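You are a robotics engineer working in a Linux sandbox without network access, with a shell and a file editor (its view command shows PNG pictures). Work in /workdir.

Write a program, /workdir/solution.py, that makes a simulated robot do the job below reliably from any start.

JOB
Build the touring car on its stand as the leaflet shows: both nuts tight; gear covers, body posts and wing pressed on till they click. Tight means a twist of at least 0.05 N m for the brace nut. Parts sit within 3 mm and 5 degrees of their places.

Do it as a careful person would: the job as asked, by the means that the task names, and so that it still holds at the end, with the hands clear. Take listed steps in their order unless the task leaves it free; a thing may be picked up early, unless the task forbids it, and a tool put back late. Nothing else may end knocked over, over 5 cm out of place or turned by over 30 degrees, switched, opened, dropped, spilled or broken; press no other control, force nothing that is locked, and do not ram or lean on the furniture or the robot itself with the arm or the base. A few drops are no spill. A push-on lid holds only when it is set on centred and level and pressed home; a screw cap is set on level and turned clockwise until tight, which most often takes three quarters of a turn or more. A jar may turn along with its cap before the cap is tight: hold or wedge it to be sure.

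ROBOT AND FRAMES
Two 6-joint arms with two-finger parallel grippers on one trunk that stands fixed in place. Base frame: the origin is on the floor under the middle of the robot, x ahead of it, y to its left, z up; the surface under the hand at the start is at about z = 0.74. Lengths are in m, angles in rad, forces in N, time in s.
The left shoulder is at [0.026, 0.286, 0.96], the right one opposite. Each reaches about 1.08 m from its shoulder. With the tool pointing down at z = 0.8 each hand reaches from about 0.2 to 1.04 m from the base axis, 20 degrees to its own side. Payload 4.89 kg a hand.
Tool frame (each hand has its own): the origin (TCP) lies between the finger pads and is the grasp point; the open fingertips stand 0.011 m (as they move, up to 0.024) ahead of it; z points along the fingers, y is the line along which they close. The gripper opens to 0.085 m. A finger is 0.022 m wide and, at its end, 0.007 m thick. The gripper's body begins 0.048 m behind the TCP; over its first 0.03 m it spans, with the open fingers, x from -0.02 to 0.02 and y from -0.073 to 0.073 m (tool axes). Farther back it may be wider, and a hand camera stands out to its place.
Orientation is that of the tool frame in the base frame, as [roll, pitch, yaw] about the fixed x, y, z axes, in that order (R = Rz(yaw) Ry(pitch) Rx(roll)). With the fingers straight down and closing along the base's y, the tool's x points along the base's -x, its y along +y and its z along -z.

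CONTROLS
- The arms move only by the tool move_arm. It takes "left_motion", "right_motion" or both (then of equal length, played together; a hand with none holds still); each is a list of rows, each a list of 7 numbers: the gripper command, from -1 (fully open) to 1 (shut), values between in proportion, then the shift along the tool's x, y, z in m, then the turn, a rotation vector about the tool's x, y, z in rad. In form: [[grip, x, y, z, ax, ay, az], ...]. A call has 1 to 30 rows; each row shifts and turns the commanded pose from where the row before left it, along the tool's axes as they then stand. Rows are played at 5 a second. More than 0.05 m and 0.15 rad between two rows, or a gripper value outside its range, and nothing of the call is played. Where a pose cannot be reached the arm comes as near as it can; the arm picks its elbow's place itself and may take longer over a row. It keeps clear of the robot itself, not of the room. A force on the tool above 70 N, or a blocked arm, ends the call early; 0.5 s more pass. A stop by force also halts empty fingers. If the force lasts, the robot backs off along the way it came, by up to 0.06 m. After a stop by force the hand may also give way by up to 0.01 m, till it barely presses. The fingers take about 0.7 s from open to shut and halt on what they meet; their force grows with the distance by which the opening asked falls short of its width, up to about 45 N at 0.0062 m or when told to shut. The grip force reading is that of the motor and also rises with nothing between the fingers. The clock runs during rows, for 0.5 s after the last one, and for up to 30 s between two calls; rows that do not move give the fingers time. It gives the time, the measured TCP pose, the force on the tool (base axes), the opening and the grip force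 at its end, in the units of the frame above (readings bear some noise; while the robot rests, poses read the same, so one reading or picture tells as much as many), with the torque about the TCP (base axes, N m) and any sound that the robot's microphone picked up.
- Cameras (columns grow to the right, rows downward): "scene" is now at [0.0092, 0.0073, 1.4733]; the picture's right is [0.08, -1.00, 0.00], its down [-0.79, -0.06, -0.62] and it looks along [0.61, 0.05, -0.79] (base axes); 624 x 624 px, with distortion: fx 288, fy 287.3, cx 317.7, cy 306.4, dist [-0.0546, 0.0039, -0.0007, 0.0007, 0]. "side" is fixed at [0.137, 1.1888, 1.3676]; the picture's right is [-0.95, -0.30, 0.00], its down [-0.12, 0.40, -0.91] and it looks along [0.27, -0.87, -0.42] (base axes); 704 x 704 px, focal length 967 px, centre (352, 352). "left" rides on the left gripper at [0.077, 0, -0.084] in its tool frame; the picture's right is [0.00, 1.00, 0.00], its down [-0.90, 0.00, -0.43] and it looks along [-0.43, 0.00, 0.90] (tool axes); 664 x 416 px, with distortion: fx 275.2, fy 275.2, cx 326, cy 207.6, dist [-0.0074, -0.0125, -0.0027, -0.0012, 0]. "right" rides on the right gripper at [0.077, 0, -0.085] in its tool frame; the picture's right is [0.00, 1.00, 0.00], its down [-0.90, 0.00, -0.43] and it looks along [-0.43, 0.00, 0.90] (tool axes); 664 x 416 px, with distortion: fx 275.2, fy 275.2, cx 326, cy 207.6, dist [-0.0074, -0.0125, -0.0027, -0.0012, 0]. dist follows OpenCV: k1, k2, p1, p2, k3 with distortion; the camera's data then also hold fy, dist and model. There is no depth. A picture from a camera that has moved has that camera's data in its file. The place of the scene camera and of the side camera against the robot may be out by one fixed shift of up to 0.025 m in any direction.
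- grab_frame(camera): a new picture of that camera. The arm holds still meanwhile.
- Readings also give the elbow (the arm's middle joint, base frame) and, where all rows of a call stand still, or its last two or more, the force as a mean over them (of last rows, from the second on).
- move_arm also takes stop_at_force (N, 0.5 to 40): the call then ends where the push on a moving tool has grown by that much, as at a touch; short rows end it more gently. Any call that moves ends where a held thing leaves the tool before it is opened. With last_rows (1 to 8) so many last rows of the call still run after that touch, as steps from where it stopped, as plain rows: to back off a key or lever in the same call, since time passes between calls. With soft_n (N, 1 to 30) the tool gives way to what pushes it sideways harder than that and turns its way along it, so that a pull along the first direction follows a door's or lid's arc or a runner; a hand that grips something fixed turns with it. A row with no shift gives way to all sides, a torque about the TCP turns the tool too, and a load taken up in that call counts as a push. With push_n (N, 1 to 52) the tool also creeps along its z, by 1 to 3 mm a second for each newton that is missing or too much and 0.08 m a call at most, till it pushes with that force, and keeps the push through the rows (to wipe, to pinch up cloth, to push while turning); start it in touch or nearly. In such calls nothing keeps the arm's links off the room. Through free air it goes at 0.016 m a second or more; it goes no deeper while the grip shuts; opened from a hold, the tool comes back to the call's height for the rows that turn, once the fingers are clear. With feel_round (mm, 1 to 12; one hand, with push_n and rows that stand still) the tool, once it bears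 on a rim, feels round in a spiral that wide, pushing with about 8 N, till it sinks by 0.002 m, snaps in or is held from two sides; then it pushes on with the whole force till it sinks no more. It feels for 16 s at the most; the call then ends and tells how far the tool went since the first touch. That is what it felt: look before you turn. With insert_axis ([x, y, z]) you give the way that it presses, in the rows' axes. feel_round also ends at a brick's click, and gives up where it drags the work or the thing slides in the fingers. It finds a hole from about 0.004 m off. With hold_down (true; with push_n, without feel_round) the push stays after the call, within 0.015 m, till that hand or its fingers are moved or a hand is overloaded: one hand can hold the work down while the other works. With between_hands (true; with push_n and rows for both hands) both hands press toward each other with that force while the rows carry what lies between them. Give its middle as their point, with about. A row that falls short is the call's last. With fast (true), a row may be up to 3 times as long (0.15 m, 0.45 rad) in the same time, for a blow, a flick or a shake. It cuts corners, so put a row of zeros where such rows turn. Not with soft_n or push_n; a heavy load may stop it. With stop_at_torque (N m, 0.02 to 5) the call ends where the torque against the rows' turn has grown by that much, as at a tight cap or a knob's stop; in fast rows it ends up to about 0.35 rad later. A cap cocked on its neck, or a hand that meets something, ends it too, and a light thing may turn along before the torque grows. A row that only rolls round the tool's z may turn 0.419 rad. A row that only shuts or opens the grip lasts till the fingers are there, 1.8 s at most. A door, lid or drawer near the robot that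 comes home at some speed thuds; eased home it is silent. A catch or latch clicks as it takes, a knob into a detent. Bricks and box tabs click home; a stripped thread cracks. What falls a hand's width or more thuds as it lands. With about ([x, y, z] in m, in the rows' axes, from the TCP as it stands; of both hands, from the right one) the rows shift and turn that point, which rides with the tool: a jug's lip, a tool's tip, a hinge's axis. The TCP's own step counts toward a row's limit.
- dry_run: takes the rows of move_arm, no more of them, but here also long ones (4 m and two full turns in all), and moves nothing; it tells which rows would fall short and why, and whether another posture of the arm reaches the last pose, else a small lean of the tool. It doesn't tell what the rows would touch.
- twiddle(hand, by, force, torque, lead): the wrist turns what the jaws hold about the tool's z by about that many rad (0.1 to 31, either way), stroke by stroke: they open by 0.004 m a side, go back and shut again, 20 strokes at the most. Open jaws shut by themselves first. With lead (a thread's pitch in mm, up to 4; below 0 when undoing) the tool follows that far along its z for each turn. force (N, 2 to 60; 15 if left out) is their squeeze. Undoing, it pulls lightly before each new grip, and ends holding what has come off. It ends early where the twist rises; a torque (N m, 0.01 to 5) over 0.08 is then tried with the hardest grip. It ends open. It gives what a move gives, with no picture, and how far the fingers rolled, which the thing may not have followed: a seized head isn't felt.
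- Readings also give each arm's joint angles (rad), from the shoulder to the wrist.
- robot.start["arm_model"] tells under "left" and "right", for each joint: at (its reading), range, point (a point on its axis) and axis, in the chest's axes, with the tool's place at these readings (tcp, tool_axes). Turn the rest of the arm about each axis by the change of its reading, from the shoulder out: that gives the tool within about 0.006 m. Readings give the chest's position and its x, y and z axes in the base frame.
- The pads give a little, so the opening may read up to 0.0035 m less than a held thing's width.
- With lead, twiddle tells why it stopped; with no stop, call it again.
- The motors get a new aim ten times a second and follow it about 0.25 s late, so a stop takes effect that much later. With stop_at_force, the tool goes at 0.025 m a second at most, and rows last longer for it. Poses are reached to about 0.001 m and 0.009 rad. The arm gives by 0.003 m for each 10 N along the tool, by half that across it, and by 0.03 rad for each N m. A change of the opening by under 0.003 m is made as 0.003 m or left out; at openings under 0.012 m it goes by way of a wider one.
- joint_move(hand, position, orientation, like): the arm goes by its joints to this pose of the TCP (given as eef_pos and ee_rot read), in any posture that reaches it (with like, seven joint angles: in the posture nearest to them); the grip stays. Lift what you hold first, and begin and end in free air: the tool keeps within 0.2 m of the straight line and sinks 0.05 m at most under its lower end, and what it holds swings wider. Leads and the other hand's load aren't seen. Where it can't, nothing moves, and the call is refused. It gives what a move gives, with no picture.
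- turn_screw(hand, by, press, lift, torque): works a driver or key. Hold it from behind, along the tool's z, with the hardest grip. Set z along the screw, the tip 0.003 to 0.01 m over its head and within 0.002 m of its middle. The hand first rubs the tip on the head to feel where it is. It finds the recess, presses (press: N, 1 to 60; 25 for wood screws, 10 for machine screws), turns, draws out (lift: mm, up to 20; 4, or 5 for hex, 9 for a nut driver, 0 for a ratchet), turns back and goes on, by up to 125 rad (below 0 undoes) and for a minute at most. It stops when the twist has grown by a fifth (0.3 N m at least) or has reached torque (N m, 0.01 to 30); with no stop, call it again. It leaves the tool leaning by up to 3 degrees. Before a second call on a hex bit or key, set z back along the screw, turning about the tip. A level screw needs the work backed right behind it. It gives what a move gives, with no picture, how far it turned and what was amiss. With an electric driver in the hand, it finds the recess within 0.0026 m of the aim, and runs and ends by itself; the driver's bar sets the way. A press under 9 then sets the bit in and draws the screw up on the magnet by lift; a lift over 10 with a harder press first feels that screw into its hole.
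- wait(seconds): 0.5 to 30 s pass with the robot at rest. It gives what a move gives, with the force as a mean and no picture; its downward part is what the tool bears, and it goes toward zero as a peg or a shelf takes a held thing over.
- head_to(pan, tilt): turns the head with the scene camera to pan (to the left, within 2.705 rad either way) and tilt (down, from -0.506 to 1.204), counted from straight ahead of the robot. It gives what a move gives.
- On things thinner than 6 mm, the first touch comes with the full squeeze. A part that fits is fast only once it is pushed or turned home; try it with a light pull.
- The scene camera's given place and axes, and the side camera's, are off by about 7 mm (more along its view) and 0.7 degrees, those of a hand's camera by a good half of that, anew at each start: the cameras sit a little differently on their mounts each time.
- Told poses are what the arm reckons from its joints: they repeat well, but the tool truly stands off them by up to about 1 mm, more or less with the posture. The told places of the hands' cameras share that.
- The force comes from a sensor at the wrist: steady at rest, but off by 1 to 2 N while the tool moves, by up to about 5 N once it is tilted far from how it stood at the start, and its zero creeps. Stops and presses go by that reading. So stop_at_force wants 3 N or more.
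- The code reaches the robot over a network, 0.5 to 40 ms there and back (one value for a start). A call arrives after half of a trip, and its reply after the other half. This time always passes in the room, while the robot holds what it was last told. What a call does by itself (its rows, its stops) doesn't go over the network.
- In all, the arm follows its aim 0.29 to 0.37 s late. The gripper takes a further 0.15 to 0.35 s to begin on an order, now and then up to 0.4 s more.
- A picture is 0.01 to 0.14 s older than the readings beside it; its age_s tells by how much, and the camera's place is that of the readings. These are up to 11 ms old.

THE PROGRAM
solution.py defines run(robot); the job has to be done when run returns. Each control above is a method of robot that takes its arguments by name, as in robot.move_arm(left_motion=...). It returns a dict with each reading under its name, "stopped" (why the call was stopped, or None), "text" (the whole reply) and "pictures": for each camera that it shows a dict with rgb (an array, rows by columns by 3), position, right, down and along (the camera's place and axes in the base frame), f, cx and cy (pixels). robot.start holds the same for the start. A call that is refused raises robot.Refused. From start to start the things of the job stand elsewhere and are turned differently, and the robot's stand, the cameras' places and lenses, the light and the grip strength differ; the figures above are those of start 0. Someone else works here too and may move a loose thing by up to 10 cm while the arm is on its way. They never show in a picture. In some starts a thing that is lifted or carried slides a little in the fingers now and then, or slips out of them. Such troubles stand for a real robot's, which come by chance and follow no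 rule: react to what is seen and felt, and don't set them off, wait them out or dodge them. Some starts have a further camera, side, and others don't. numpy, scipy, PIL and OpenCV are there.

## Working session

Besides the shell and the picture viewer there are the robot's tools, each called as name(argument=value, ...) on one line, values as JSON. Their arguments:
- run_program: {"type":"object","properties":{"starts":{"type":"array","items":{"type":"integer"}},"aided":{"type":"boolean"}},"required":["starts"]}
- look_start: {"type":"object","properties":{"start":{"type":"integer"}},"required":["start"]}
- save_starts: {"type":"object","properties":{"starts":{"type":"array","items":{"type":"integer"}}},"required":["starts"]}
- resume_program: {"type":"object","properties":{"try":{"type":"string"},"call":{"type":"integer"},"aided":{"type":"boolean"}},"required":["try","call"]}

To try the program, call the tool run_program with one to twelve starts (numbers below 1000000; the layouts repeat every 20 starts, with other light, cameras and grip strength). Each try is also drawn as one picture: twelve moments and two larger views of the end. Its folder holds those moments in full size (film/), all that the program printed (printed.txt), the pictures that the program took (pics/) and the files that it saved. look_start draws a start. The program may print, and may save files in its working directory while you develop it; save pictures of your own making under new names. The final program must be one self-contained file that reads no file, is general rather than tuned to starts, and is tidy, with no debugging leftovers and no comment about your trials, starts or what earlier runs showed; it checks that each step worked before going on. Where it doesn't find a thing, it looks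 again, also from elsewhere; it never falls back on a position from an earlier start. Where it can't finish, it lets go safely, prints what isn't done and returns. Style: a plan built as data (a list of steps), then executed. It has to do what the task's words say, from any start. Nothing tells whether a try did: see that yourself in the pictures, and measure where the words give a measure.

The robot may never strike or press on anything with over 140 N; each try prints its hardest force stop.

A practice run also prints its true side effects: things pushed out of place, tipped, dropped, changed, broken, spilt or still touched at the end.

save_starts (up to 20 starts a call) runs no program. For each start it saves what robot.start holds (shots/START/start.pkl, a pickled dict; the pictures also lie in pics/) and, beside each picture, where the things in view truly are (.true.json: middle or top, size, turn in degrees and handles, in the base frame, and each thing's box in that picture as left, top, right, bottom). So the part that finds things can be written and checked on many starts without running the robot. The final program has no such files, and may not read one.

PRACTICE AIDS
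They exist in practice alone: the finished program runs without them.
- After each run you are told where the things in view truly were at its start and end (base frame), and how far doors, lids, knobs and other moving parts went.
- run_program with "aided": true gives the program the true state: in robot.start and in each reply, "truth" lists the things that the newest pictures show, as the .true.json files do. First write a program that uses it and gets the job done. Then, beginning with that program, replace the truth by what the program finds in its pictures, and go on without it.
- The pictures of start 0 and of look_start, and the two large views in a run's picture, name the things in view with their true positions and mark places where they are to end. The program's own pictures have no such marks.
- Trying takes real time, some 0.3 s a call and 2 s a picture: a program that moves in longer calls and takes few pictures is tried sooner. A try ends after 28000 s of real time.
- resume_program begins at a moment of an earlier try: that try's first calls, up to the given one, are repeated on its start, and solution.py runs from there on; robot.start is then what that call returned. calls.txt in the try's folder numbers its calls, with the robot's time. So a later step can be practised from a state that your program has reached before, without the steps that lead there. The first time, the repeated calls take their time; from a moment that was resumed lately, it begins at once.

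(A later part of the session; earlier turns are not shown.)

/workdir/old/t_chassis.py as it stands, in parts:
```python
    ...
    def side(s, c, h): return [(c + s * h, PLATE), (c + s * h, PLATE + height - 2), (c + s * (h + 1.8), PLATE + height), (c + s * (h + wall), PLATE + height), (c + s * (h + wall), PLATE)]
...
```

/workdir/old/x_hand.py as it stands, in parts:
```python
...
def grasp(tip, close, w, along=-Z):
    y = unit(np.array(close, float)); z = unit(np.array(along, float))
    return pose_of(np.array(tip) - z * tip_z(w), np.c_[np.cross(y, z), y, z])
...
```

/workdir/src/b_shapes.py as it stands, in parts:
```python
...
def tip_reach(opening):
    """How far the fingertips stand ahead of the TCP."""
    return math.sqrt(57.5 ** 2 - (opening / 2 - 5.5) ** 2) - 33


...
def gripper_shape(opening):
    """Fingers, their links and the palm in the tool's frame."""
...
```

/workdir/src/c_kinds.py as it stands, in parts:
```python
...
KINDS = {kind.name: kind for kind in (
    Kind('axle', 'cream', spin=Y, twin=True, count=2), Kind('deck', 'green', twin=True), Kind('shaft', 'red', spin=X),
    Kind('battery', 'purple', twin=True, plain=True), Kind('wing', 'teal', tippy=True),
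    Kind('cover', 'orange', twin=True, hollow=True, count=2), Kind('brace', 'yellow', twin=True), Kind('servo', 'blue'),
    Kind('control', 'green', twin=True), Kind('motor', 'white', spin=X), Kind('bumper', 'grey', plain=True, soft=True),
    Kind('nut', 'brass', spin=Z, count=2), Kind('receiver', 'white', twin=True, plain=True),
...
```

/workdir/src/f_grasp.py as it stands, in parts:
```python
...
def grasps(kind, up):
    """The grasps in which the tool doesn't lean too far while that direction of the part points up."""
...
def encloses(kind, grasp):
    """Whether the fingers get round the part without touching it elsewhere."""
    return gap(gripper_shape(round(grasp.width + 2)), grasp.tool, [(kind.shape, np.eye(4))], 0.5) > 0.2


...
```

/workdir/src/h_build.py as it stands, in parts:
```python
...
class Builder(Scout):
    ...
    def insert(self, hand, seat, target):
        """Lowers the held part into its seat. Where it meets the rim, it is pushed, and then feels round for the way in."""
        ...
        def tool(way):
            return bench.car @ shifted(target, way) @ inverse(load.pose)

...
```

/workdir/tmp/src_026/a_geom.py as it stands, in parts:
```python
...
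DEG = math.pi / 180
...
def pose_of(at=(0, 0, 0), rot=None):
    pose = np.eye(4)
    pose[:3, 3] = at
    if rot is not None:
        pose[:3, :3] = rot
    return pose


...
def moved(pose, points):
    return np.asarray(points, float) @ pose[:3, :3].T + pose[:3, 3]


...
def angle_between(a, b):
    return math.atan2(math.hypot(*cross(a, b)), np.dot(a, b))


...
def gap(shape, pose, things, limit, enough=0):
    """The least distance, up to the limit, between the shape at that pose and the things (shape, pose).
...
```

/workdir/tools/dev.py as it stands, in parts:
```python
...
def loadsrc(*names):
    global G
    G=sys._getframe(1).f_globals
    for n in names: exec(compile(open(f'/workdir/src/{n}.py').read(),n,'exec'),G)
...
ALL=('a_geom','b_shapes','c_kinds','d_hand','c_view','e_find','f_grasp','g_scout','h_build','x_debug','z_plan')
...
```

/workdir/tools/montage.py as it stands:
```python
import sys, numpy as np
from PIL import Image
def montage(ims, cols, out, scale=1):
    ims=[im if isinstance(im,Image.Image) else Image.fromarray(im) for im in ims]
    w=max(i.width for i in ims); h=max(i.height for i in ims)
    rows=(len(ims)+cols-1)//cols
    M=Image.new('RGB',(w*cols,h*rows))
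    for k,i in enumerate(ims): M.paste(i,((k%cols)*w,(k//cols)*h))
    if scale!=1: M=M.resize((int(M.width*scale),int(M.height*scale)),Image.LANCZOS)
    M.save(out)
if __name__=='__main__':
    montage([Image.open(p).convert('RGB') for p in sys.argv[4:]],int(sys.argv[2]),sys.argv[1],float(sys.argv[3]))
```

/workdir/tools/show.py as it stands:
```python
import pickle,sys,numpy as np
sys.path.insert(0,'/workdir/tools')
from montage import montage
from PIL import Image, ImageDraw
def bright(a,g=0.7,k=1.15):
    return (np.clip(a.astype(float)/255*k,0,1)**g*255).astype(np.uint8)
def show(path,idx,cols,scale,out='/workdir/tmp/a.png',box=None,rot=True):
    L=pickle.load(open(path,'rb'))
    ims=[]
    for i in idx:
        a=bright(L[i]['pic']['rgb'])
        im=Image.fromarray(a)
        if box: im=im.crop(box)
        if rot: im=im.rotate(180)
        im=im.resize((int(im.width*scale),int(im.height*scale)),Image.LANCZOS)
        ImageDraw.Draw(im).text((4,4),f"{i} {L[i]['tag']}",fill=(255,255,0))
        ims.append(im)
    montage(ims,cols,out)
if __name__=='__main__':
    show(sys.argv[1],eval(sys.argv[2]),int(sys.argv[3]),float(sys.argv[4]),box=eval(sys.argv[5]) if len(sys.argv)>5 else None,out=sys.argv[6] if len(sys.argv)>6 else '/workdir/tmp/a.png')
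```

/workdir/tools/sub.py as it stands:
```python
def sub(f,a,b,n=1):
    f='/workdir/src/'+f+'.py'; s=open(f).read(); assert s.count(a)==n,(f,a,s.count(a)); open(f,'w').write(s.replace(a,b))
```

View /workdir/tmp/a.png

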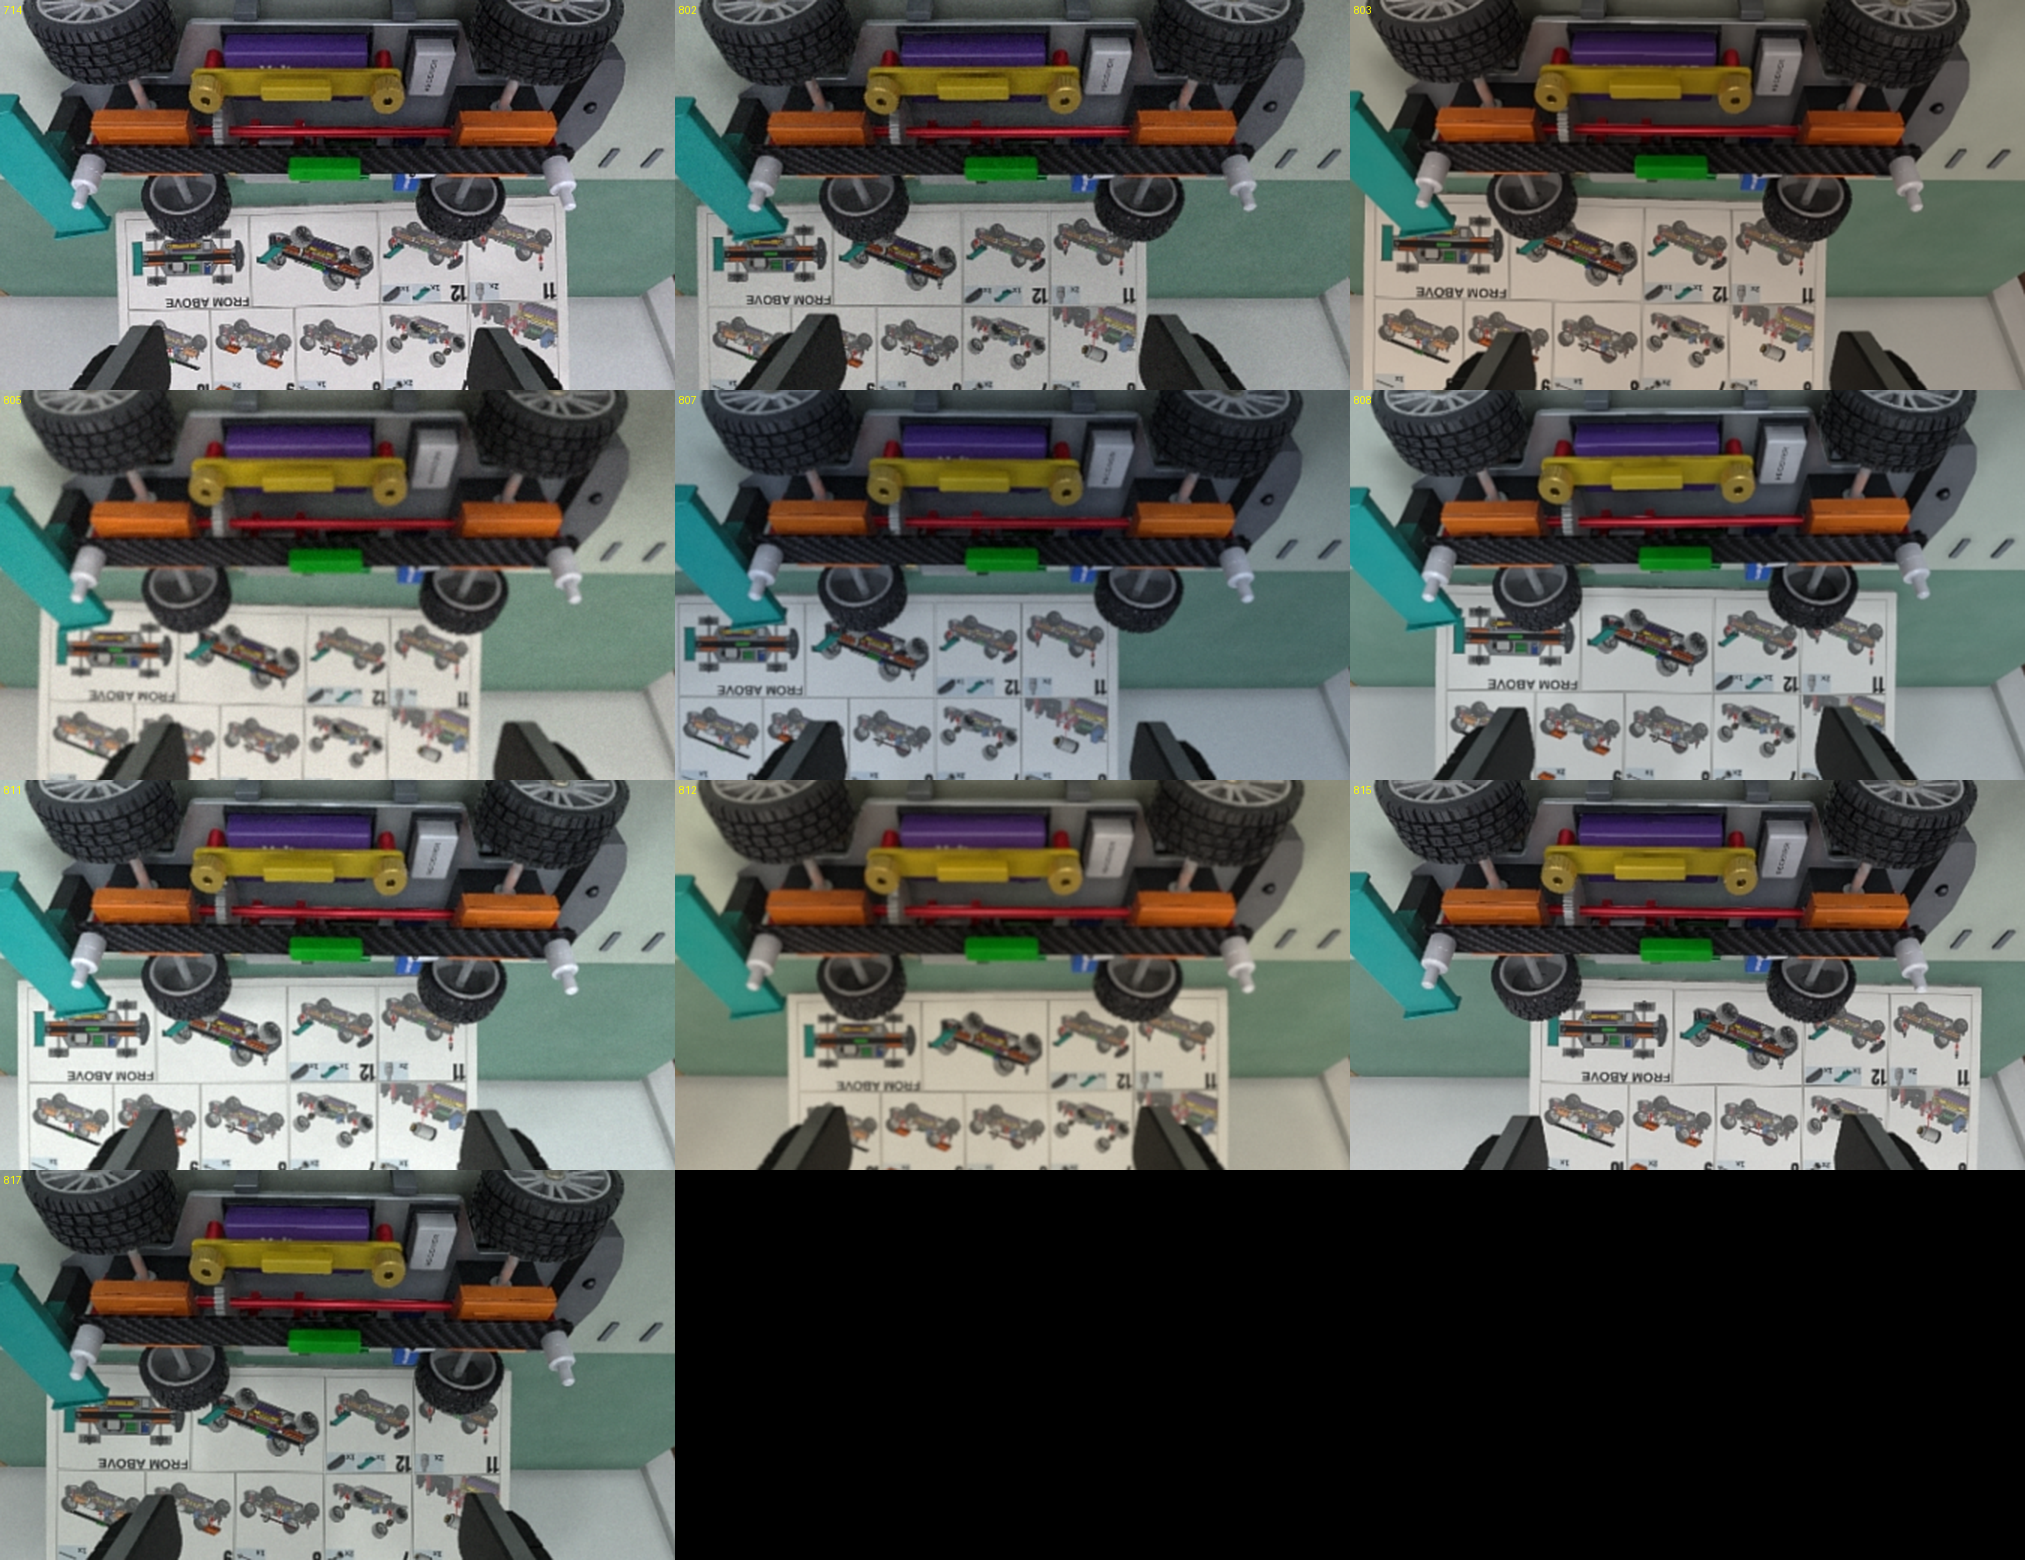

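```bash
cd /workdir; cat tmp/ends.py; sed -n '/ post (131/,/wing (152/p' runs/028_start817/notes.txt | cut -c1-170 | sed -n '12,45p'; sed -n '/ 858 /,$p' runs/028_start817/notes.txt | cut -c1-170; grep -h "bumper.*move\|gripped.*of 25" runs/02[3468]*/notes.txt | awk '{print $4}' | sort -n | tr '\n' ' '
```

```text
import sys,glob,os,re
from PIL import Image, ImageDraw
run=sys.argv[1]; back=int(sys.argv[2]) if len(sys.argv)>2 else 3
ds=sorted(glob.glob(f'runs/{run}_*'))
ims=[]
for d in ds:
    p=sorted(glob.glob(d+'/pics/*.png'),key=lambda f:int(os.path.basename(f).split('_')[0]))[-back]
    im=Image.open(p).convert('RGB').crop((110,40,560,300)).resize((675,390),Image.LANCZOS); ImageDraw.Draw(im).text((4,4),d[-3:],fill=(255,255,0)); ims.append(im)
W=3; H=(len(ims)+W-1)//W
o=Image.new('RGB',(675*W,390*H))
for i,im in enumerate(ims): o.paste(im,(675*(i%W),390*(i//W)))
o.save('tmp/a.png')
 649  1513 !! Trying again: the fingers did not close well on the post.
 650  1514 post (131 0 65.7)
 658  1528   located post 0.76 ([376.9 -131.6 -0.3] 90 11) (1.13 0.07)
 658  1528   move right aside c5.3 w32+12/10 tip[0.0 4.6 16.0] lean 30/30 pull 0
 663  1543     before grasp (([-0.0 -0.2 -0.1] 0.03 0.65 0.56) ([-1.0 2.9 0.0] 9.97 0.34 0.60))
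 666  1548     gripped 32.0 of 32 off [-0.5 0.0 0.1] [-0.1 0.1 0.1] [0.4 0.5 0.9]
 669  1550     load ([-0.5 -0.0 -0.0] 0.00)
 673  1563     load ([-0.2 -0.0 -0.0] 0.00)
 678  1571     laid ([41.6 -189.7 8.6] 90 180)
 678  1571 post (131 0 65.7)
 688  1595   located post 0.76 ([41.7 -190.0 7.0] 90 -90) (0.57 0.00)
 688  1595   move left aside c6.6 w13+12/10 tip[2.1 0.0 10.8] lean 45/45 pull 0
 693  1608     before grasp (([-0.2 0.1 0.2] 0.49 0.57 0.72) ([-0.6 -5.8 -1.1] 1.04 0.44 0.76))
 697  1614     gripped 12.9 of 13.0 off [-0.2 -0.1 0.1] [0.0 0.2 0.1] [-0.7 -0.9 1.1]
 700  1616     load ([-0.0 -0.0 -0.0] -0.00)
 703  1626     load ([-0.2 -0.0 -0.0] 0.00)
 708  1634     laid ([42.0 -175.2 18.0] 0 0)
 708  1634 post (131 0 65.7)
 717  1650   located post 0.71 ([41.1 -175.5 16.7] 0 2) (1.20 0.00)
 717  1650   move right seat c1.8 w13+12/8 tip[0.0 0.0 3.0] lean 0/0 pull 0
 723  1669     before grasp (([0.6 -0.3 0.0] 0.00 0.48 0.88) ([0.6 -0.3 0.0] 0.25 0.48 0.88))
 726  1674     gripped 12.9 of 13.0 off [0.0 0.1 -0.1] [0.1 0.2 -0.2] [0.1 0.2 0.4]
 729  1677     load ([-0.7 0.0 -0.0] -0.00)
 732  1682     car [0.1 1.5 0.9] [0.1 -0.0 -0.4] 0.49 214
 732  1682     load ([-0.6 -0.1 -0.0] 0.00)
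 734  1685     down 6.13 off [0.1 -0.0 0.2] [-0.1 0.1] [0.2 0.1 0.0] 12.9
 735  1688     bear 8 5 [0.5 0.0 -6.4] [-0.5 -0.2 3.1] ()
 745  1702     car [-0.3 0.2 -0.1] [0.1 0.3 0.1] 0.49 1399
 745  1702     seated (([-0.5 -0.0 0.7] 0.52 0.54 0.78) ([-0.5 -0.0 0.7] 0.52 0.54 0.78) ([-0.5 -0.0 0.7] 0.50 0.54 0.78))
 752  1719     touch left [0.2 -0.0 -0.1] [0.0 -1.4 1.2]
 753  1721     touch right [0.7 -0.3 1.4] [-0.5 0.3 1.2]
 754  1722     press (([734.7 172.5 871.0] [-0.1 -1.3 3.8]) ([732.0 -89.6 871.0] [-0.4 0.2 4.1])) ()
 755  1723     press (([735.3 172.3 870.7] [-0.4 -1.2 9.2]) ([732.4 -89.5 870.7] [-0.7 0.0 9.2])) ()
 756  1724     press (([735.1 172.0 870.5] [-0.1 -1.4 13.2]) ([731.8 -89.1 870.5] [-0.1 0.1 12.9])) ()
 858  1920 !! Trying again: the fingers did not close well on the bumper.
 859  1922 bumper (-151.5 0 22)
 867  1937   located bumper 0.81 ([-1.0 -138.8 8.7] 0 -45) (0.47 0.03)
 867  1937   move left seat c5.0 w25+12/8 tip[-1.5 -30.0 9.0] lean 0/0 pull 0
 872  1949     before grasp (([0.1 -0.1 0.0] 0.23 0.56 0.89) ([0.1 -0.1 0.0] 0.23 0.56 0.89))
 875  1954     gripped 18.7 of 25 off [-0.1 0.2 -0.0] [-0.1 -0.3 0.1] [-0.2 -0.5 -0.0]
 878  1957     load ([-0.3 0.1 -0.0] 0.00)
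 883  1965     car [0.1 -1.9 -0.2] [-0.1 0.3 0.1] 0.42 518
 883  1965     load ([0.1 0.2 0.0] -0.00)
 885  1968     down 17.2 off [-0.2 -0.2 -0.2] [-0.3 0.1] [0.2 -1.2 1.0] 18.7
 886  1973     bear 16 5 [-0.2 0.2 -2.2] [-1.1 -0.8 4.2] ()
 887  1976     feel 3 5 [0.0 0.0 -13.4] [-0.4 -0.5 3.0] ( [0.0, -0.0001, -0.0131]  it sank and bears again, or is held from two side)
 887  1976     felt 1.31 off [0.1 0.4 -1.2] [-0.8 -0.4] 23.5
 898  1992     car [-0.1 -0.2 -0.4] [-0.3 -0.0 -0.1] 0.46 1705
 898  1992     seated (([-0.3 0.4 0.1] 0.79 0.55 0.83) ([-0.3 0.4 0.1] 0.79 0.55 0.83) ([-0.3 0.3 0.2] 0.79 0.55 0.83))
 898  1992 !! The car is built.
 898  1992 cpu 123.0 real 4090.2
 906  2013 cpu 123.2 real 4126.2
18.2 18.4 18.5 18.5 18.7 18.7 18.7 18.7 18.8 18.8 18.8 18.9 18.9 18.9 18.9 18.9 18.9 18.9 19.1 19.1 19.1 19.1 19.1 19.1 19.1 19.1 19.2 19.2 19.2 19.2 19.2 19.2 19.2 19.2 19.2 19.2 19.2 19.2 19.3 19.3 19.5 19.5 19.6 19.6 19.6 19.7 20.0 20.4 21.6 
```

```bash
cd /workdir; grep -h -B4 "bumper slipped" runs/02[3468]*/notes.txt | cut -c1-200; echo; grep -h -B1 "did not close" runs/0[12]*/notes.txt | grep gripped | cut -c1-70; ls runs/028_start817; sed -n '855,860p' runs/028_start817/calls.txt | cut -c1-400; cat src/x_debug.py
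```

```text
 787  1912     before grasp (([-0.2 0.0 0.0] 0.11 0.60 0.89) ([-0.2 0.0 0.0] 0.11 0.60 0.89))
 791  1918     left (stopped in row 3 (left hand): the held thing left the tool; the commanded pose is now the measured one) [-0.7 -1.0 -0.0]
 791  1918     gripped 19.6 of 25 off [0.5 0.1 0.8] [-0.0 0.1 -0.0] [-0.7 -1.0 -0.0]
 792  1920     left (stopped in row 3 (left hand): the held thing left the tool; the commanded pose is now the measured one) [-0.6 -1.0 -0.7]
 792  1920 !! Trying again: the bumper slipped out of the fingers.
--
 890  2021     before grasp (([-0.3 0.1 0.0] 0.09 0.61 0.92) ([-0.3 0.1 0.0] 0.09 0.61 0.92))
 893  2026     left (stopped in row 3 (left hand): the held thing left the tool; the commanded pose is now the measured one) [0.8 -1.4 1.0]
 893  2026     gripped 21.6 of 25 off [-0.4 0.2 0.4] [0.1 -0.2 -0.0] [0.8 -1.4 1.0]
 894  2028     left (stopped in row 3 (left hand): the held thing left the tool; the commanded pose is now the measured one) [1.0 -1.1 0.0]
 894  2028 !! Trying again: the bumper slipped out of the fingers.
--
 827  1958     before grasp (([-0.1 -0.5 0.0] 0.06 0.56 0.90) ([-0.1 -0.5 0.0] 0.06 0.56 0.90))
 830  1962     gripped 18.9 of 25 off [0.2 0.4 -0.3] [0.2 -0.0 0.1] [-0.9 -0.3 1.1]
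 833  1965     load ([1.1 -0.6 -0.0] -0.00)
 834  1967     left (heard: thud stopped in row 7 (left hand): the held thing left the tool; the commanded pose is now the measured one) [-0.2 -0.5 -0.3]
 834  1967 !! Trying again: the bumper slipped out of the fingers.

 639  1637     gripped 24.0 of 32 off [0.5 0.6 0.1] [0.0 0.2 0.2] [0.2
  84   198     gripped 22.1 of 25 off [0.1 0.2 0.3] [0.0 -0.2 0.1] [-0
 189   398     gripped 21.2 of 25 off [-0.0 -0.3 -0.1] [0.1 0.2 -0.1] 
  68   163     gripped 22.1 of 25 off [-0.5 -0.2 0.2] [0.0 0.0 -0.0] [
 337   694     gripped 22.5 of 30.3 off [0.0 0.4 0.1] [-0.0 -0.0 -0.1]
 551  1093     gripped 22.1 of 30.3 off [0.1 0.4 0.2] [-0.0 -0.1 0.1] 
 136   302     gripped 21.8 of 25 off [0.3 -0.0 0.3] [-0.1 -0.2 0.2] [
 319   635     gripped 22.7 of 30.3 off [0.2 1.0 0.1] [0.1 -0.2 -0.1] 
 336   668     gripped 22.0 of 30.3 off [0.0 0.5 0.2] [0.0 0.0 -0.0] [
 353   701     gripped 22.7 of 30.3 off [0.1 -0.0 -0.4] [-0.1 0.2 0.0]
 368   732     gripped 22.3 of 30.3 off [0.2 0.3 0.4] [0.1 -0.1 0.1] [
 316   746     gripped 22.4 of 30.3 off [0.2 0.6 -0.3] [-0.1 -0.0 -0.3
 333   784     gripped 22.7 of 30.3 off [-0.0 0.2 -0.1] [0.1 -0.1 -0.0
 349   817     gripped 22.7 of 30.3 off [-0.3 0.0 -0.1] [-0.0 -0.0 -0.
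 365   850     gripped 21.9 of 30.3 off [0.0 0.2 -0.2] [0.0 -0.1 -0.1]
 125   270     gripped 22.1 of 25 off [-0.4 -0.2 -0.2] [-0.1 -0.1 0.1]
 185   389     gripped 21.8 of 25 off [0.6 0.5 -0.4] [0.1 -0.1 0.0] [-
 161   372     gripped 22.0 of 25 off [-0.4 -0.1 0.2] [-0.0 0.1 0.0] [
 772  1878     gripped 18.5 of 25 off [-0.2 0.3 -0.2] [-0.2 -0.1 -0.1]
 653  1613     gripped 24.4 of 32 off [-0.3 -0.3 0.0] [0.1 0.0 0.1] [-
 838  1904     gripped 18.5 of 25 off [0.1 0.6 0.3] [0.1 0.2 0.2] [0.6
 610  1513     gripped 24.2 of 32 off [-0.1 0.3 -0.1] [-0.2 0.0 -0.1] 
 798  1896     gripped 18.2 of 25 off [0.3 -0.3 0.5] [0.1 0.1 -0.1] [-
 630  1473     gripped 24.5 of 32 off [-0.8 -0.2 0.5] [0.1 0.2 0.1] [0
 648  1511     gripped 24.1 of 32 off [-0.1 0.1 -0.3] [0.1 0.0 -0.1] [
 857  1919     gripped 18.4 of 25 off [0.6 -0.1 -0.3] [-0.1 0.2 0.2] [
calls.txt
film
film.png
log.pkl
notes.txt
pics
printed.txt
solution.py
855 1915.8 s move_arm
856 1916.6 s move_arm
857 1918.9 s move_arm
858 1920.5 s move_arm
859 1921.9 s move_arm
860 1924.2 s move_arm
import pickle, time, copy
STATE = dict(clock=0, calls=0, log=[], file=None, builder=None, truth={})
def fmt(v):
    if isinstance(v, (float, np.floating)): return f'{v:.2f}' if abs(v) < 10 else f'{v:.1f}'
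    if isinstance(v, np.ndarray): return '[' + ' '.join(f'{x:.1f}' for x in v.ravel()) + ']'
    if isinstance(v, (list, tuple)): return '(' + ' '.join(fmt(x) for x in v) + ')'
    return str(v)
def note(*a):
    if STATE['file']: print(f"{STATE['calls']:4d} {STATE['clock']:5.0f}", *map(fmt, a), file=STATE['file'], flush=True)
def heard(reply): return [l for l in reply['text'].split('\n') if 'heard' in l or 'stopped' in l]
def where(bench, kind, pose):
    p = inverse(bench.mat) @ pose
    return moved(p, kind.shape.middle), round(angle_between(p[:3, 2], Z) / DEG), round(heading(p) / DEG)
def slid(kind, tool, a, b):
    a, b = inverse(tool) @ a, inverse(tool) @ b
    return moved(b, kind.shape.middle) - moved(a, kind.shape.middle), rotvec(b @ inverse(a))[1] / DEG
def describe(m):
    g = m.grasp.tool; tip = g[:3, 3] + g[:3, 2] * tip_reach(m.grasp.width)
    return (f"{m.hand.side} {'aside' if m.aside else 'seat'} c{m.grasp.cost:.1f} w{m.grasp.width:.0f}+{m.opening - m.grasp.width:.0f}/{m.release - m.grasp.width:.0f}"
            f" tip{fmt(tip)} lean {lean(m.pose @ g) / DEG:.0f}/{lean(m.target @ g) / DEG:.0f} pull {np.linalg.norm(m.pull):.0f}")
def shape_name(shape):
    return 'CHASSIS' if shape is CHASSIS else 'FIXTURES' if shape is FIXTURES else [n for n, s in SHAPES.items() if s is shape][0]
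def keep(tag, views, items):
    b = STATE['builder']
    if b is None: return
    if len(STATE['log']) % 10 == 9: store(False)
    STATE['log'].append(dict(tag=tag, call=STATE['calls'], views=[v.info for v in views], items=[(shape_name(s), p) for s, p in items],
        car=b.bench.car, mat=b.bench.mat, parts=[(p.kind.name, p.pose, p.fitted) for p in b.bench.parts],
        hands={h.side: dict(mount=h.mount, told_mount=h.told_mount, mat_colour=h.mat_colour, pose=h.pose, asked=h.asked) for h in b.hands}))
def store(say=True):
    pickle.dump(dict(log=STATE['log'], truth=STATE['truth'], start={k: v for k, v in STATE['start'].items()}), open('log.pkl', 'wb'))
    if say: note('cpu', time.process_time(), 'real', time.time() - STATE['t0'])
def watch(robot, builder):
    STATE.update(file=open('notes.txt', 'w'), builder=builder, start=robot.start, t0=time.time())
    class Spy:
        start, Refused = robot.start, robot.Refused
        def __getattr__(self, name):
            def call(**k):
                r = getattr(robot, name)(**k); STATE['calls'] += 1; STATE['clock'] = r.get('clock', STATE['clock'])
                if name == 'grab_frame' and 'truth' in r: STATE['truth'][STATE['calls']] = r['truth']
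                return r
            return call
    for h in builder.hands: h.robot = Spy()
    old = View.__init__
    def init(self, picture, hand):
        old(self, picture, hand)
        self.info = dict(call=STATE['calls'], side=hand.side, opening=hand.opening, picture={k: v for k, v in picture.items() if k != 'rgb'})
    View.__init__ = init
    import builtins
    def tee(*a, **k):
        builtins.print(*a, **k)
        if 'file' not in k: note('!!', *a)
    globals()['print'] = tee
def last_look(builder):
    try:
        c = builder.bench.car[:3, 3] + 50 * Z; h = builder.hands[0]
        keep('end', builder.look_from(h, [builder.outlook(h, c, b, s, 250) for b, s in ((0, 45), (0, 0), (-60, 45))]), builder.bench.things())
        builder.park(h)
    except Exception as e:
        note('last look failed', repr(e))
    finally:
        store()
```

```bash
cd /workdir; cat > tmp/c811.py <<'E'
import sys; sys.path.insert(0,'/workdir/tools')
from dev import *
loadsrc(*ALL)
k=KINDS['wing']
seen=set()
for up in k.ups:
  print('up',np.round(up,2))
  gs=[g for g in grasps(k,up) if abs(g.width-18.8)<.1 and encloses(k,g)]
  for g in sorted(gs,key=lambda g:g.cost+5*angle_between(-up,g.tool[:3,2])**2)[:6]:
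    tip=moved(g.tool,tip_reach(g.width)*Z)
    print('  ',round(g.cost,1),np.round(tip,1),np.round(g.tool[:3,2],2),'lean',round(angle_between(-up,g.tool[:3,2])/DEG),[round(gap(gripper_shape(round(g.width+12)),g.tool@pose_of(-d*Z),[(k.shape,np.eye(4))],5),1) for d in (0,2,4,8,12,20)])
E
OMP_NUM_THREADS=1 python tmp/c811.py; grep -h -B4 "met something at" runs/02[3468]*/notes.txt | grep "move\|met" | cut -c1-110 | grep -v "post" | head -40; grep -h -A4 "w19+" runs/02[3468]*/notes.txt | grep "move\|gripped\|met some" | cut -c12-100 | paste - - | sort | cut -c1-130
```

```text
up [0. 0. 1.]
   5.0 [-1.3  0.  -4.9] [ 0.71  0.   -0.71] lean 45 [np.float64(1.2), np.float64(1.2), np.float64(1.0), np.float64(1.2), np.float64(1.2), np.float64(1.2)]
   5.1 [-4.1  0.  -2.1] [ 0.71  0.   -0.71] lean 45 [np.float64(1.0), np.float64(1.2), np.float64(1.2), np.float64(1.2), np.float64(0.9), np.float64(0.8)]
   6.0 [-6.3  0.   0. ] [ 0.71  0.   -0.71] lean 45 [np.float64(0.9), np.float64(1.2), np.float64(1.2), np.float64(1.2), np.float64(1.0), np.float64(2.8)]
   7.4 [-7.7  0.   1.4] [ 0.71  0.   -0.71] lean 45 [np.float64(1.2), np.float64(1.2), np.float64(0.8), np.float64(1.2), np.float64(1.2), np.float64(4.3)]
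   8.7 [-8.4  0.   2.1] [ 0.71  0.   -0.71] lean 45 [np.float64(0.8), np.float64(1.2), np.float64(1.2), np.float64(1.2), np.float64(1.2), np.float64(5.0)]
   10.2 [-9.1  0.   2.8] [ 0.71  0.   -0.71] lean 45 [np.float64(1.2), np.float64(0.8), np.float64(1.2), np.float64(1.0), np.float64(1.1), 5]
up [-1. -0. -0.]
   2.6 [8.5 0.  8.3] [0.97 0.   0.26] lean 15 [5, 5, 5, 5, 5, 5]
   2.6 [4.6 0.  7.3] [0.97 0.   0.26] lean 15 [5, 5, 5, 5, 5, 5]
   2.7 [1.7 0.  6.5] [0.97 0.   0.26] lean 15 [5, 5, 5, 5, 5, 5]
   3.1 [6.1 0.  5. ] [1. 0. 0.] lean 0 [5, 5, 5, 5, 5, 5]
   3.1 [10.1  0.   5. ] [1. 0. 0.] lean 0 [5, 5, 5, 5, 5, 5]
   3.1 [3.1 0.  5. ] [1. 0. 0.] lean 0 [5, 5, 5, 5, 5, 5]
up [-0.  1.  0.]
up [0.   0.41 0.91]
   5.0 [-1.3  0.  -4.9] [ 0.71  0.   -0.71] lean 50 [np.float64(1.2), np.float64(1.2), np.float64(1.0), np.float64(1.2), np.float64(1.2), np.float64(1.2)]
   5.1 [-4.1  0.  -2.1] [ 0.71  0.   -0.71] lean 50 [np.float64(1.0), np.float64(1.2), np.float64(1.2), np.float64(1.2), np.float64(0.9), np.float64(0.8)]
   6.0 [-6.3  0.   0. ] [ 0.71  0.   -0.71] lean 50 [np.float64(0.9), np.float64(1.2), np.float64(1.2), np.float64(1.2), np.float64(1.0), np.float64(2.8)]
   7.4 [-7.7  0.   1.4] [ 0.71  0.   -0.71] lean 50 [np.float64(1.2), np.float64(1.2), np.float64(0.8), np.float64(1.2), np.float64(1.2), np.float64(4.3)]
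   8.7 [-8.4  0.   2.1] [ 0.71  0.   -0.71] lean 50 [np.float64(0.8), np.float64(1.2), np.float64(1.2), np.float64(1.2), np.float64(1.2), np.float64(5.0)]
   10.2 [-9.1  0.   2.8] [ 0.71  0.   -0.71] lean 50 [np.float64(1.2), np.float64(0.8), np.float64(1.2), np.float64(1.0), np.float64(1.1), 5]
up [ 0.18 -0.   -0.98]
   1.8 [-0.  0. 16.] [-0.  0.  1.] lean 10 [5, 5, 5, 5, 5, 5]
   2.0 [-1.9  0.  14.5] [-0.26  0.    0.97] lean 5 [5, 5, 5, 5, 5, 5]
   2.0 [-0.  0. 12.] [-0.  0.  1.] lean 10 [5, 5, 5, 5, 5, 5]
   2.0 [-2.  0. 16.] [-0.  0.  1.] lean 10 [5, 5, 5, 5, 5, 5]
   2.0 [ 2.  0. 16.] [-0.  0.  1.] lean 10 [5, 5, 5, 5, 5, 5]
   2.2 [-0.9  0.  10.6] [-0.26  0.    0.97] lean 5 [5, 5, 5, 5, 5, 5]
up [ 1. -0.  0.]
   2.5 [-6.1  0.  11. ] [-1.  0. -0.] lean 0 [np.float64(0.4), np.float64(0.8), np.float64(1.2), np.float64(2.1), np.float64(3.0), np.float64(4.7)]
   2.5 [-3.1  0.  11. ] [-1.  0. -0.] lean 0 [np.float64(1.0), np.float64(1.5), np.float64(1.9), np.float64(2.7), np.float64(3.6), 5]
   2.8 [-1.1  0.  11. ] [-1.  0. -0.] lean 0 [np.float64(1.5), np.float64(1.9), np.float64(2.3), np.float64(3.2), np.float64(4.0), 5]
   2.6 [-7.1  0.   4.2] [-0.97  0.   -0.26] lean 15 [np.float64(4.5), np.float64(4.9), np.float64(4.9), np.float64(4.9), np.float64(5.0), np.float64(4.9)]
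   2.6 [-0.5  0.  12.4] [-0.97  0.    0.26] lean 15 [np.float64(1.4), np.float64(2.3), np.float64(3.2), 5, 5, 5]
   2.7 [-3.3  0.   5.2] [-0.97  0.   -0.26] lean 15 [np.float64(4.9), np.float64(5.0), np.float64(4.9), np.float64(5.0), np.float64(4.9), np.float64(4.9)]
up [ 0. -1.  0.]
up [-0.   -0.41  0.91]
   5.0 [-1.3  0.  -4.9] [ 0.71  0.   -0.71] lean 50 [np.float64(1.2), np.float64(1.2), np.float64(1.0), np.float64(1.2), np.float64(1.2), np.float64(1.2)]
   5.1 [-4.1  0.  -2.1] [ 0.71  0.   -0.71] lean 50 [np.float64(1.0), np.float64(1.2), np.float64(1.2), np.float64(1.2), np.float64(0.9), np.float64(0.8)]
   6.0 [-6.3  0.   0. ] [ 0.71  0.   -0.71] lean 50 [np.float64(0.9), np.float64(1.2), np.float64(1.2), np.float64(1.2), np.float64(1.0), np.float64(2.8)]
   7.4 [-7.7  0.   1.4] [ 0.71  0.   -0.71] lean 50 [np.float64(1.2), np.float64(1.2), np.float64(0.8), np.float64(1.2), np.float64(1.2), np.float64(4.3)]
   8.7 [-8.4  0.   2.1] [ 0.71  0.   -0.71] lean 50 [np.float64(0.8), np.float64(1.2), np.float64(1.2), np.float64(1.2), np.float64(1.2), np.float64(5.0)]
   10.2 [-9.1  0.   2.8] [ 0.71  0.   -0.71] lean 50 [np.float64(1.2), np.float64(0.8), np.float64(1.2), np.float64(1.0), np.float64(1.1), 5]
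up [-0.76  0.    0.65]
   2.8 [7.1 0.  4.2] [ 0.97  0.   -0.26] lean 26 [np.float64(1.0), np.float64(1.0), np.float64(0.9), np.float64(1.0), np.float64(1.0), np.float64(1.0)]
   2.8 [3.3 0.  5.2] [ 0.97  0.   -0.26] lean 26 [np.float64(0.9), np.float64(1.0), np.float64(1.0), np.float64(1.0), np.float64(0.9), np.float64(3.5)]
   2.9 [0.4 0.  6. ] [ 0.97  0.   -0.26] lean 26 [np.float64(0.8), np.float64(1.0), np.float64(1.0), np.float64(1.0), np.float64(0.9), 5]
   3.3 [-1.6  0.   6.5] [ 0.97  0.   -0.26] lean 26 [np.float64(1.0), np.float64(1.0), np.float64(0.8), np.float64(1.0), np.float64(0.7), 5]
   3.9 [-2.5  0.   6.8] [ 0.97  0.   -0.26] lean 26 [np.float64(0.7), np.float64(1.0), np.float64(1.0), np.float64(1.0), np.float64(1.5), 5]
   4.8 [ 3.1  0.  -4.8] [ 0.87  0.   -0.5 ] lean 11 [np.float64(3.9), np.float64(3.8), np.float64(3.4), np.float64(3.6), np.float64(4.3), np.float64(3.1)]
 773  1831   move right aside c2.9 w19+12/10 tip[0.4 0.0 6.0] lean 15/26 pull 0
 782  1855 !! Trying again: the fingers met something at the wing.
 635  1586   move left aside c6.6 w13+12/10 tip[2.1 0.0 10.8] lean 45/45 pull 0
 648  1614   move left aside c6.6 w13+12/10 tip[2.1 0.0 10.8] lean 45/45 pull 0
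 663  1646   move left aside c6.6 w13+12/10 tip[2.1 0.0 10.8] lean 45/45 pull 0
 676  1674   move left seat c6.6 w13+12/8 tip[2.1 0.0 10.8] lean 45/45 pull 0
 691  1706   move left seat c6.6 w13+12/8 tip[2.1 0.0 10.8] lean 45/45 pull 0
 705  1738   move left seat c6.6 w13+12/8 tip[2.1 0.0 10.8] lean 45/45 pull 0
 718  1766   move left seat c6.6 w13+12/8 tip[2.1 0.0 10.8] lean 45/45 pull 0
 733  1799   move left seat c6.6 w13+12/8 tip[2.1 0.0 10.8] lean 45/45 pull 0
 746  1827   move left seat c6.6 w13+12/8 tip[2.1 0.0 10.8] lean 45/45 pull 0
 761  1859   move left seat c6.6 w13+12/8 tip[2.1 0.0 10.8] lean 45/45 pull 0
 774  1888   move left seat c6.6 w13+12/8 tip[2.1 0.0 10.8] lean 45/45 pull 0
 752  1780   move right aside c2.9 w19+12/10 tip[0.4 0.0 6.0] lean 26/26 pull 0
 759  1793 !! Trying again: the fingers met something at the wing.
 749  1777   move right aside c2.9 w19+12/10 tip[0.4 0.0 6.0] lean 24/26 pull 0
 756  1794 !! Trying again: the fingers met something at the wing.
 853  1998   move left aside c2.9 w19+12/10 tip[0.4 0.0 6.0] lean 15/26 pull 0
 860  2012 !! Trying again: the fingers met something at the wing.
  move left aside c2.0 w19+12/10 tip[4.1 0.0 12.6] lean 54/45 pull 0	    gripped 18.8 of 18.8 off [0.2 0.1 -0.4] [0.1 -0.0 -0.2] [
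  move left aside c2.9 w19+12/10 tip[0.4 0.0 6.0] lean 15/26 pull 0	!! Trying again: the fingers met something at the wing.
  move left aside c2.9 w19+12/10 tip[0.4 0.0 6.0] lean 26/26 pull 0	    gripped 18.8 of 18.8 off [0.3 -0.5 -0.2] [0.1 -0.0 -0.1] [
  move right aside c2.0 w19+12/10 tip[4.1 0.0 12.6] lean 55/45 pull 0	    gripped 18.9 of 18.8 off [0.1 0.3 -0.5] [0.1 0.1 0.3] [1
  move right aside c2.9 w19+12/10 tip[0.4 0.0 6.0] lean 15/26 pull 0	    gripped 18.8 of 18.8 off [0.0 0.3 0.4] [0.0 -0.1 0.2] [-1
  move right aside c2.9 w19+12/10 tip[0.4 0.0 6.0] lean 15/26 pull 0	    gripped 18.9 of 18.8 off [0.3 0.1 -0.1] [0.1 -0.0 -0.1] [
  move right aside c2.9 w19+12/10 tip[0.4 0.0 6.0] lean 15/26 pull 0	!! Trying again: the fingers met something at the wing.
  move right aside c2.9 w19+12/10 tip[0.4 0.0 6.0] lean 24/26 pull 0	!! Trying again: the fingers met something at the wing.
  move right aside c2.9 w19+12/10 tip[0.4 0.0 6.0] lean 26/26 pull 0	!! Trying again: the fingers met something at the wing.
  move right aside c5.0 w19+12/10 tip[-1.3 0.0 -4.9] lean 5/4 pull 0	    gripped 18.9 of 18.8 off [0.2 -0.5 0.3] [0.1 -0.1 0.2] [-
```

```bash
cd /workdir; cp -r src tmp/src_028; cat > tmp/edit.py <<'E'
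import sys; sys.path.insert(0,'/workdir/tools')
from sub import sub
sub('f_grasp','(-9.4, 9.4), (0, 19))]','(-9.4, 9.4), (0, 17))]')
sub('h_build','hand.asked + 1.5 < hand.opening','hand.asked + 0.9 < hand.opening')
sub('d_hand','self.opening < self.asked + 1 or','self.opening < self.asked + 0.6 or')
sub('h_build','ATTEMPTS = 12','ATTEMPTS = 16')
E
python tmp/edit.py; OMP_NUM_THREADS=1 python tmp/c811.py | sed 's/np.float64//g' | cut -c1-130 | grep -A4 "^up" | grep -v "^--"; (OMP_NUM_THREADS=1 python tmp/t20.py wing 3 200 > tmp/t20a.txt 2>&1 &); mkdir -p tmp/o; cp -r tools data tmp/o/ 2>/dev/null; grep -n "src" tools/dev.py
```

```text
up [0. 0. 1.]
   5.4 [-1.2  0.  -7.1] [ 0.71  0.   -0.71] lean 45 [(2.4), (1.7), (2.6), (1.9), (2.0), (2.6)]
   5.5 [-4.   0.  -4.3] [ 0.71  0.   -0.71] lean 45 [(2.6), (2.2), (1.9), (2.0), (2.6), (1.7)]
   5.8 [-6.1  0.  -2.2] [ 0.71  0.   -0.71] lean 45 [(2.6), (2.1), (2.0), (1.9), (2.6), (2.6)]
   7.2 [-7.5  0.  -0.7] [ 0.71  0.   -0.71] lean 45 [(2.1), (2.0), (2.6), (2.3), (1.8), (3.2)]
up [-1. -0. -0.]
   2.6 [6.1 0.  9. ] [1. 0. 0.] lean 0 [(1.3), (1.2), (1.3), (1.2), (1.1), (4.3)]
   2.6 [3.1 0.  9. ] [1. 0. 0.] lean 0 [(1.3), (1.2), (1.3), (1.3), (1.1), 5]
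   2.7 [10.1  0.   9. ] [1. 0. 0.] lean 0 [(1.1), (1.3), (1.3), (1.3), (1.3), (1.3)]
   2.5 [ 7.4  0.  12.3] [0.97 0.   0.26] lean 15 [(1.7), (1.8), (1.9), (2.0), (2.2), 5]
up [-0.  1.  0.]
up [0.   0.41 0.91]
   5.4 [-1.2  0.  -7.1] [ 0.71  0.   -0.71] lean 50 [(2.4), (1.7), (2.6), (1.9), (2.0), (2.6)]
   5.5 [-4.   0.  -4.3] [ 0.71  0.   -0.71] lean 50 [(2.6), (2.2), (1.9), (2.0), (2.6), (1.7)]
   5.8 [-6.1  0.  -2.2] [ 0.71  0.   -0.71] lean 50 [(2.6), (2.1), (2.0), (1.9), (2.6), (2.6)]
   7.2 [-7.5  0.  -0.7] [ 0.71  0.   -0.71] lean 50 [(2.1), (2.0), (2.6), (2.3), (1.8), (3.2)]
up [ 0.18 -0.   -0.98]
   1.9 [-0.  0. 16.] [-0.  0.  1.] lean 10 [5, 5, 5, 5, 5, 5]
   2.0 [-1.9  0.  14.5] [-0.26  0.    0.97] lean 5 [5, 5, 5, 5, 5, 5]
   1.9 [-0.  0. 12.] [-0.  0.  1.] lean 10 [5, 5, 5, 5, 5, 5]
   2.2 [-0.9  0.  10.6] [-0.26  0.    0.97] lean 5 [5, 5, 5, 5, 5, 5]
up [ 1. -0.  0.]
   2.6 [-6.1  0.   9. ] [-1.  0. -0.] lean 0 [(2.3), (2.8), (3.2), (4.1), (4.9), 5]
   2.6 [-3.1  0.   9. ] [-1.  0. -0.] lean 0 [(3.0), (3.4), (3.8), (4.7), 5, 5]
   2.7 [-10.1   0.    9. ] [-1.  0. -0.] lean 0 [(1.3), (1.9), (2.3), (3.2), (4.1), 5]
   2.4 [-4.5  0.   9.1] [-0.97  0.   -0.26] lean 15 [(0.9), (0.9), (0.9), (0.9), (0.9), (0.9)]
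up [ 0. -1.  0.]
up [-0.   -0.41  0.91]
   5.4 [-1.2  0.  -7.1] [ 0.71  0.   -0.71] lean 50 [(2.4), (1.7), (2.6), (1.9), (2.0), (2.6)]
   5.5 [-4.   0.  -4.3] [ 0.71  0.   -0.71] lean 50 [(2.6), (2.2), (1.9), (2.0), (2.6), (1.7)]
   5.8 [-6.1  0.  -2.2] [ 0.71  0.   -0.71] lean 50 [(2.6), (2.1), (2.0), (1.9), (2.6), (2.6)]
   7.2 [-7.5  0.  -0.7] [ 0.71  0.   -0.71] lean 50 [(2.1), (2.0), (2.6), (2.3), (1.8), (3.2)]
up [-0.76  0.    0.65]
   3.1 [7.2 0.  2.2] [ 0.97  0.   -0.26] lean 26 [(3.0), (2.1), (2.6), (2.2), (2.6), (2.4)]
   3.2 [3.3 0.  3.2] [ 0.97  0.   -0.26] lean 26 [(2.6), (2.8), (2.2), (2.6), (2.8), (3.0)]
   3.3 [0.4 0.  4. ] [ 0.97  0.   -0.26] lean 26 [(2.6), (2.7), (2.2), (2.5), (3.0), 5]
   3.7 [-1.5  0.   4.5] [ 0.97  0.   -0.26] lean 26 [(2.7), (2.2), (2.8), (2.4), (2.2), 5]
9:def loadsrc(*names):
12:    for n in names: exec(compile(open(f'/workdir/src/{n}.py').read(),n,'exec'),G)
```

```bash
cd /workdir; rm -rf tmp/o; pkill -f t20.py; cat > tmp/edit.py <<'E'
import sys; sys.path.insert(0,'/workdir/tools')
from sub import sub
sub('f_grasp','(-9.4, 9.4), (0, 17))]','(-9.4, 9.4), (0, 19))]')
E
python tmp/edit.py; (OMP_NUM_THREADS=1 python tmp/t12.py "range(20)" v > tmp/t12_before.txt 2>&1 &) ; sleep 8; cat > tmp/edit.py <<'E'
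import sys; sys.path.insert(0,'/workdir/tools')
from sub import sub
sub('f_grasp','''    """Whether the fingers get round the part without touching it elsewhere."""
    return gap(gripper_shape(round(grasp.width + 2)), grasp.tool, [(kind.shape, np.eye(4))], 0.5) > 0.2
''','''    """Whether the fingers get round the part without touching it elsewhere, also when a little off to one side."""
    fingers, part = gripper_shape(round(grasp.width + 2)), [(kind.shape, np.eye(4))]
    return all(gap(fingers, grasp.tool @ pose_of(side * X), part, 0.5) > 0.2 for side in (-1.5, 1.5))
''')
E
python tmp/edit.py; OMP_NUM_THREADS=1 timeout 560 python tmp/t12.py "range(20)" v > tmp/t12_after.txt 2>&1; wc -l tmp/t12_before.txt tmp/t12_after.txt;  diff <(sed -E 's/ [0-9.]+s//g' tmp/t12_before.txt) <(sed -E 's/ [0-9.]+s//g' tmp/t12_after.txt) | head -60
```

```text
  449 tmp/t12_before.txt
  449 tmp/t12_after.txt
  898 total
276c276
<     bumper left aside c3.1 w25+7/10 tip[-1.5 -22.3 6.2] lean 15/15 pull 0 drop 0.0
---
>     bumper left aside c3.1 w25+7/10 tip[-1.5 -23.1 9.1] lean 15/15 pull 0 drop 0.0
400c400
<     bumper left aside c3.1 w25+12/10 tip[-1.5 -22.0 4.0] lean 0/0 pull 0 drop 0.0
---
>     bumper left aside c3.1 w25+12/10 tip[-1.5 -23.1 9.1] lean 15/15 pull 0 drop 0.0
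```

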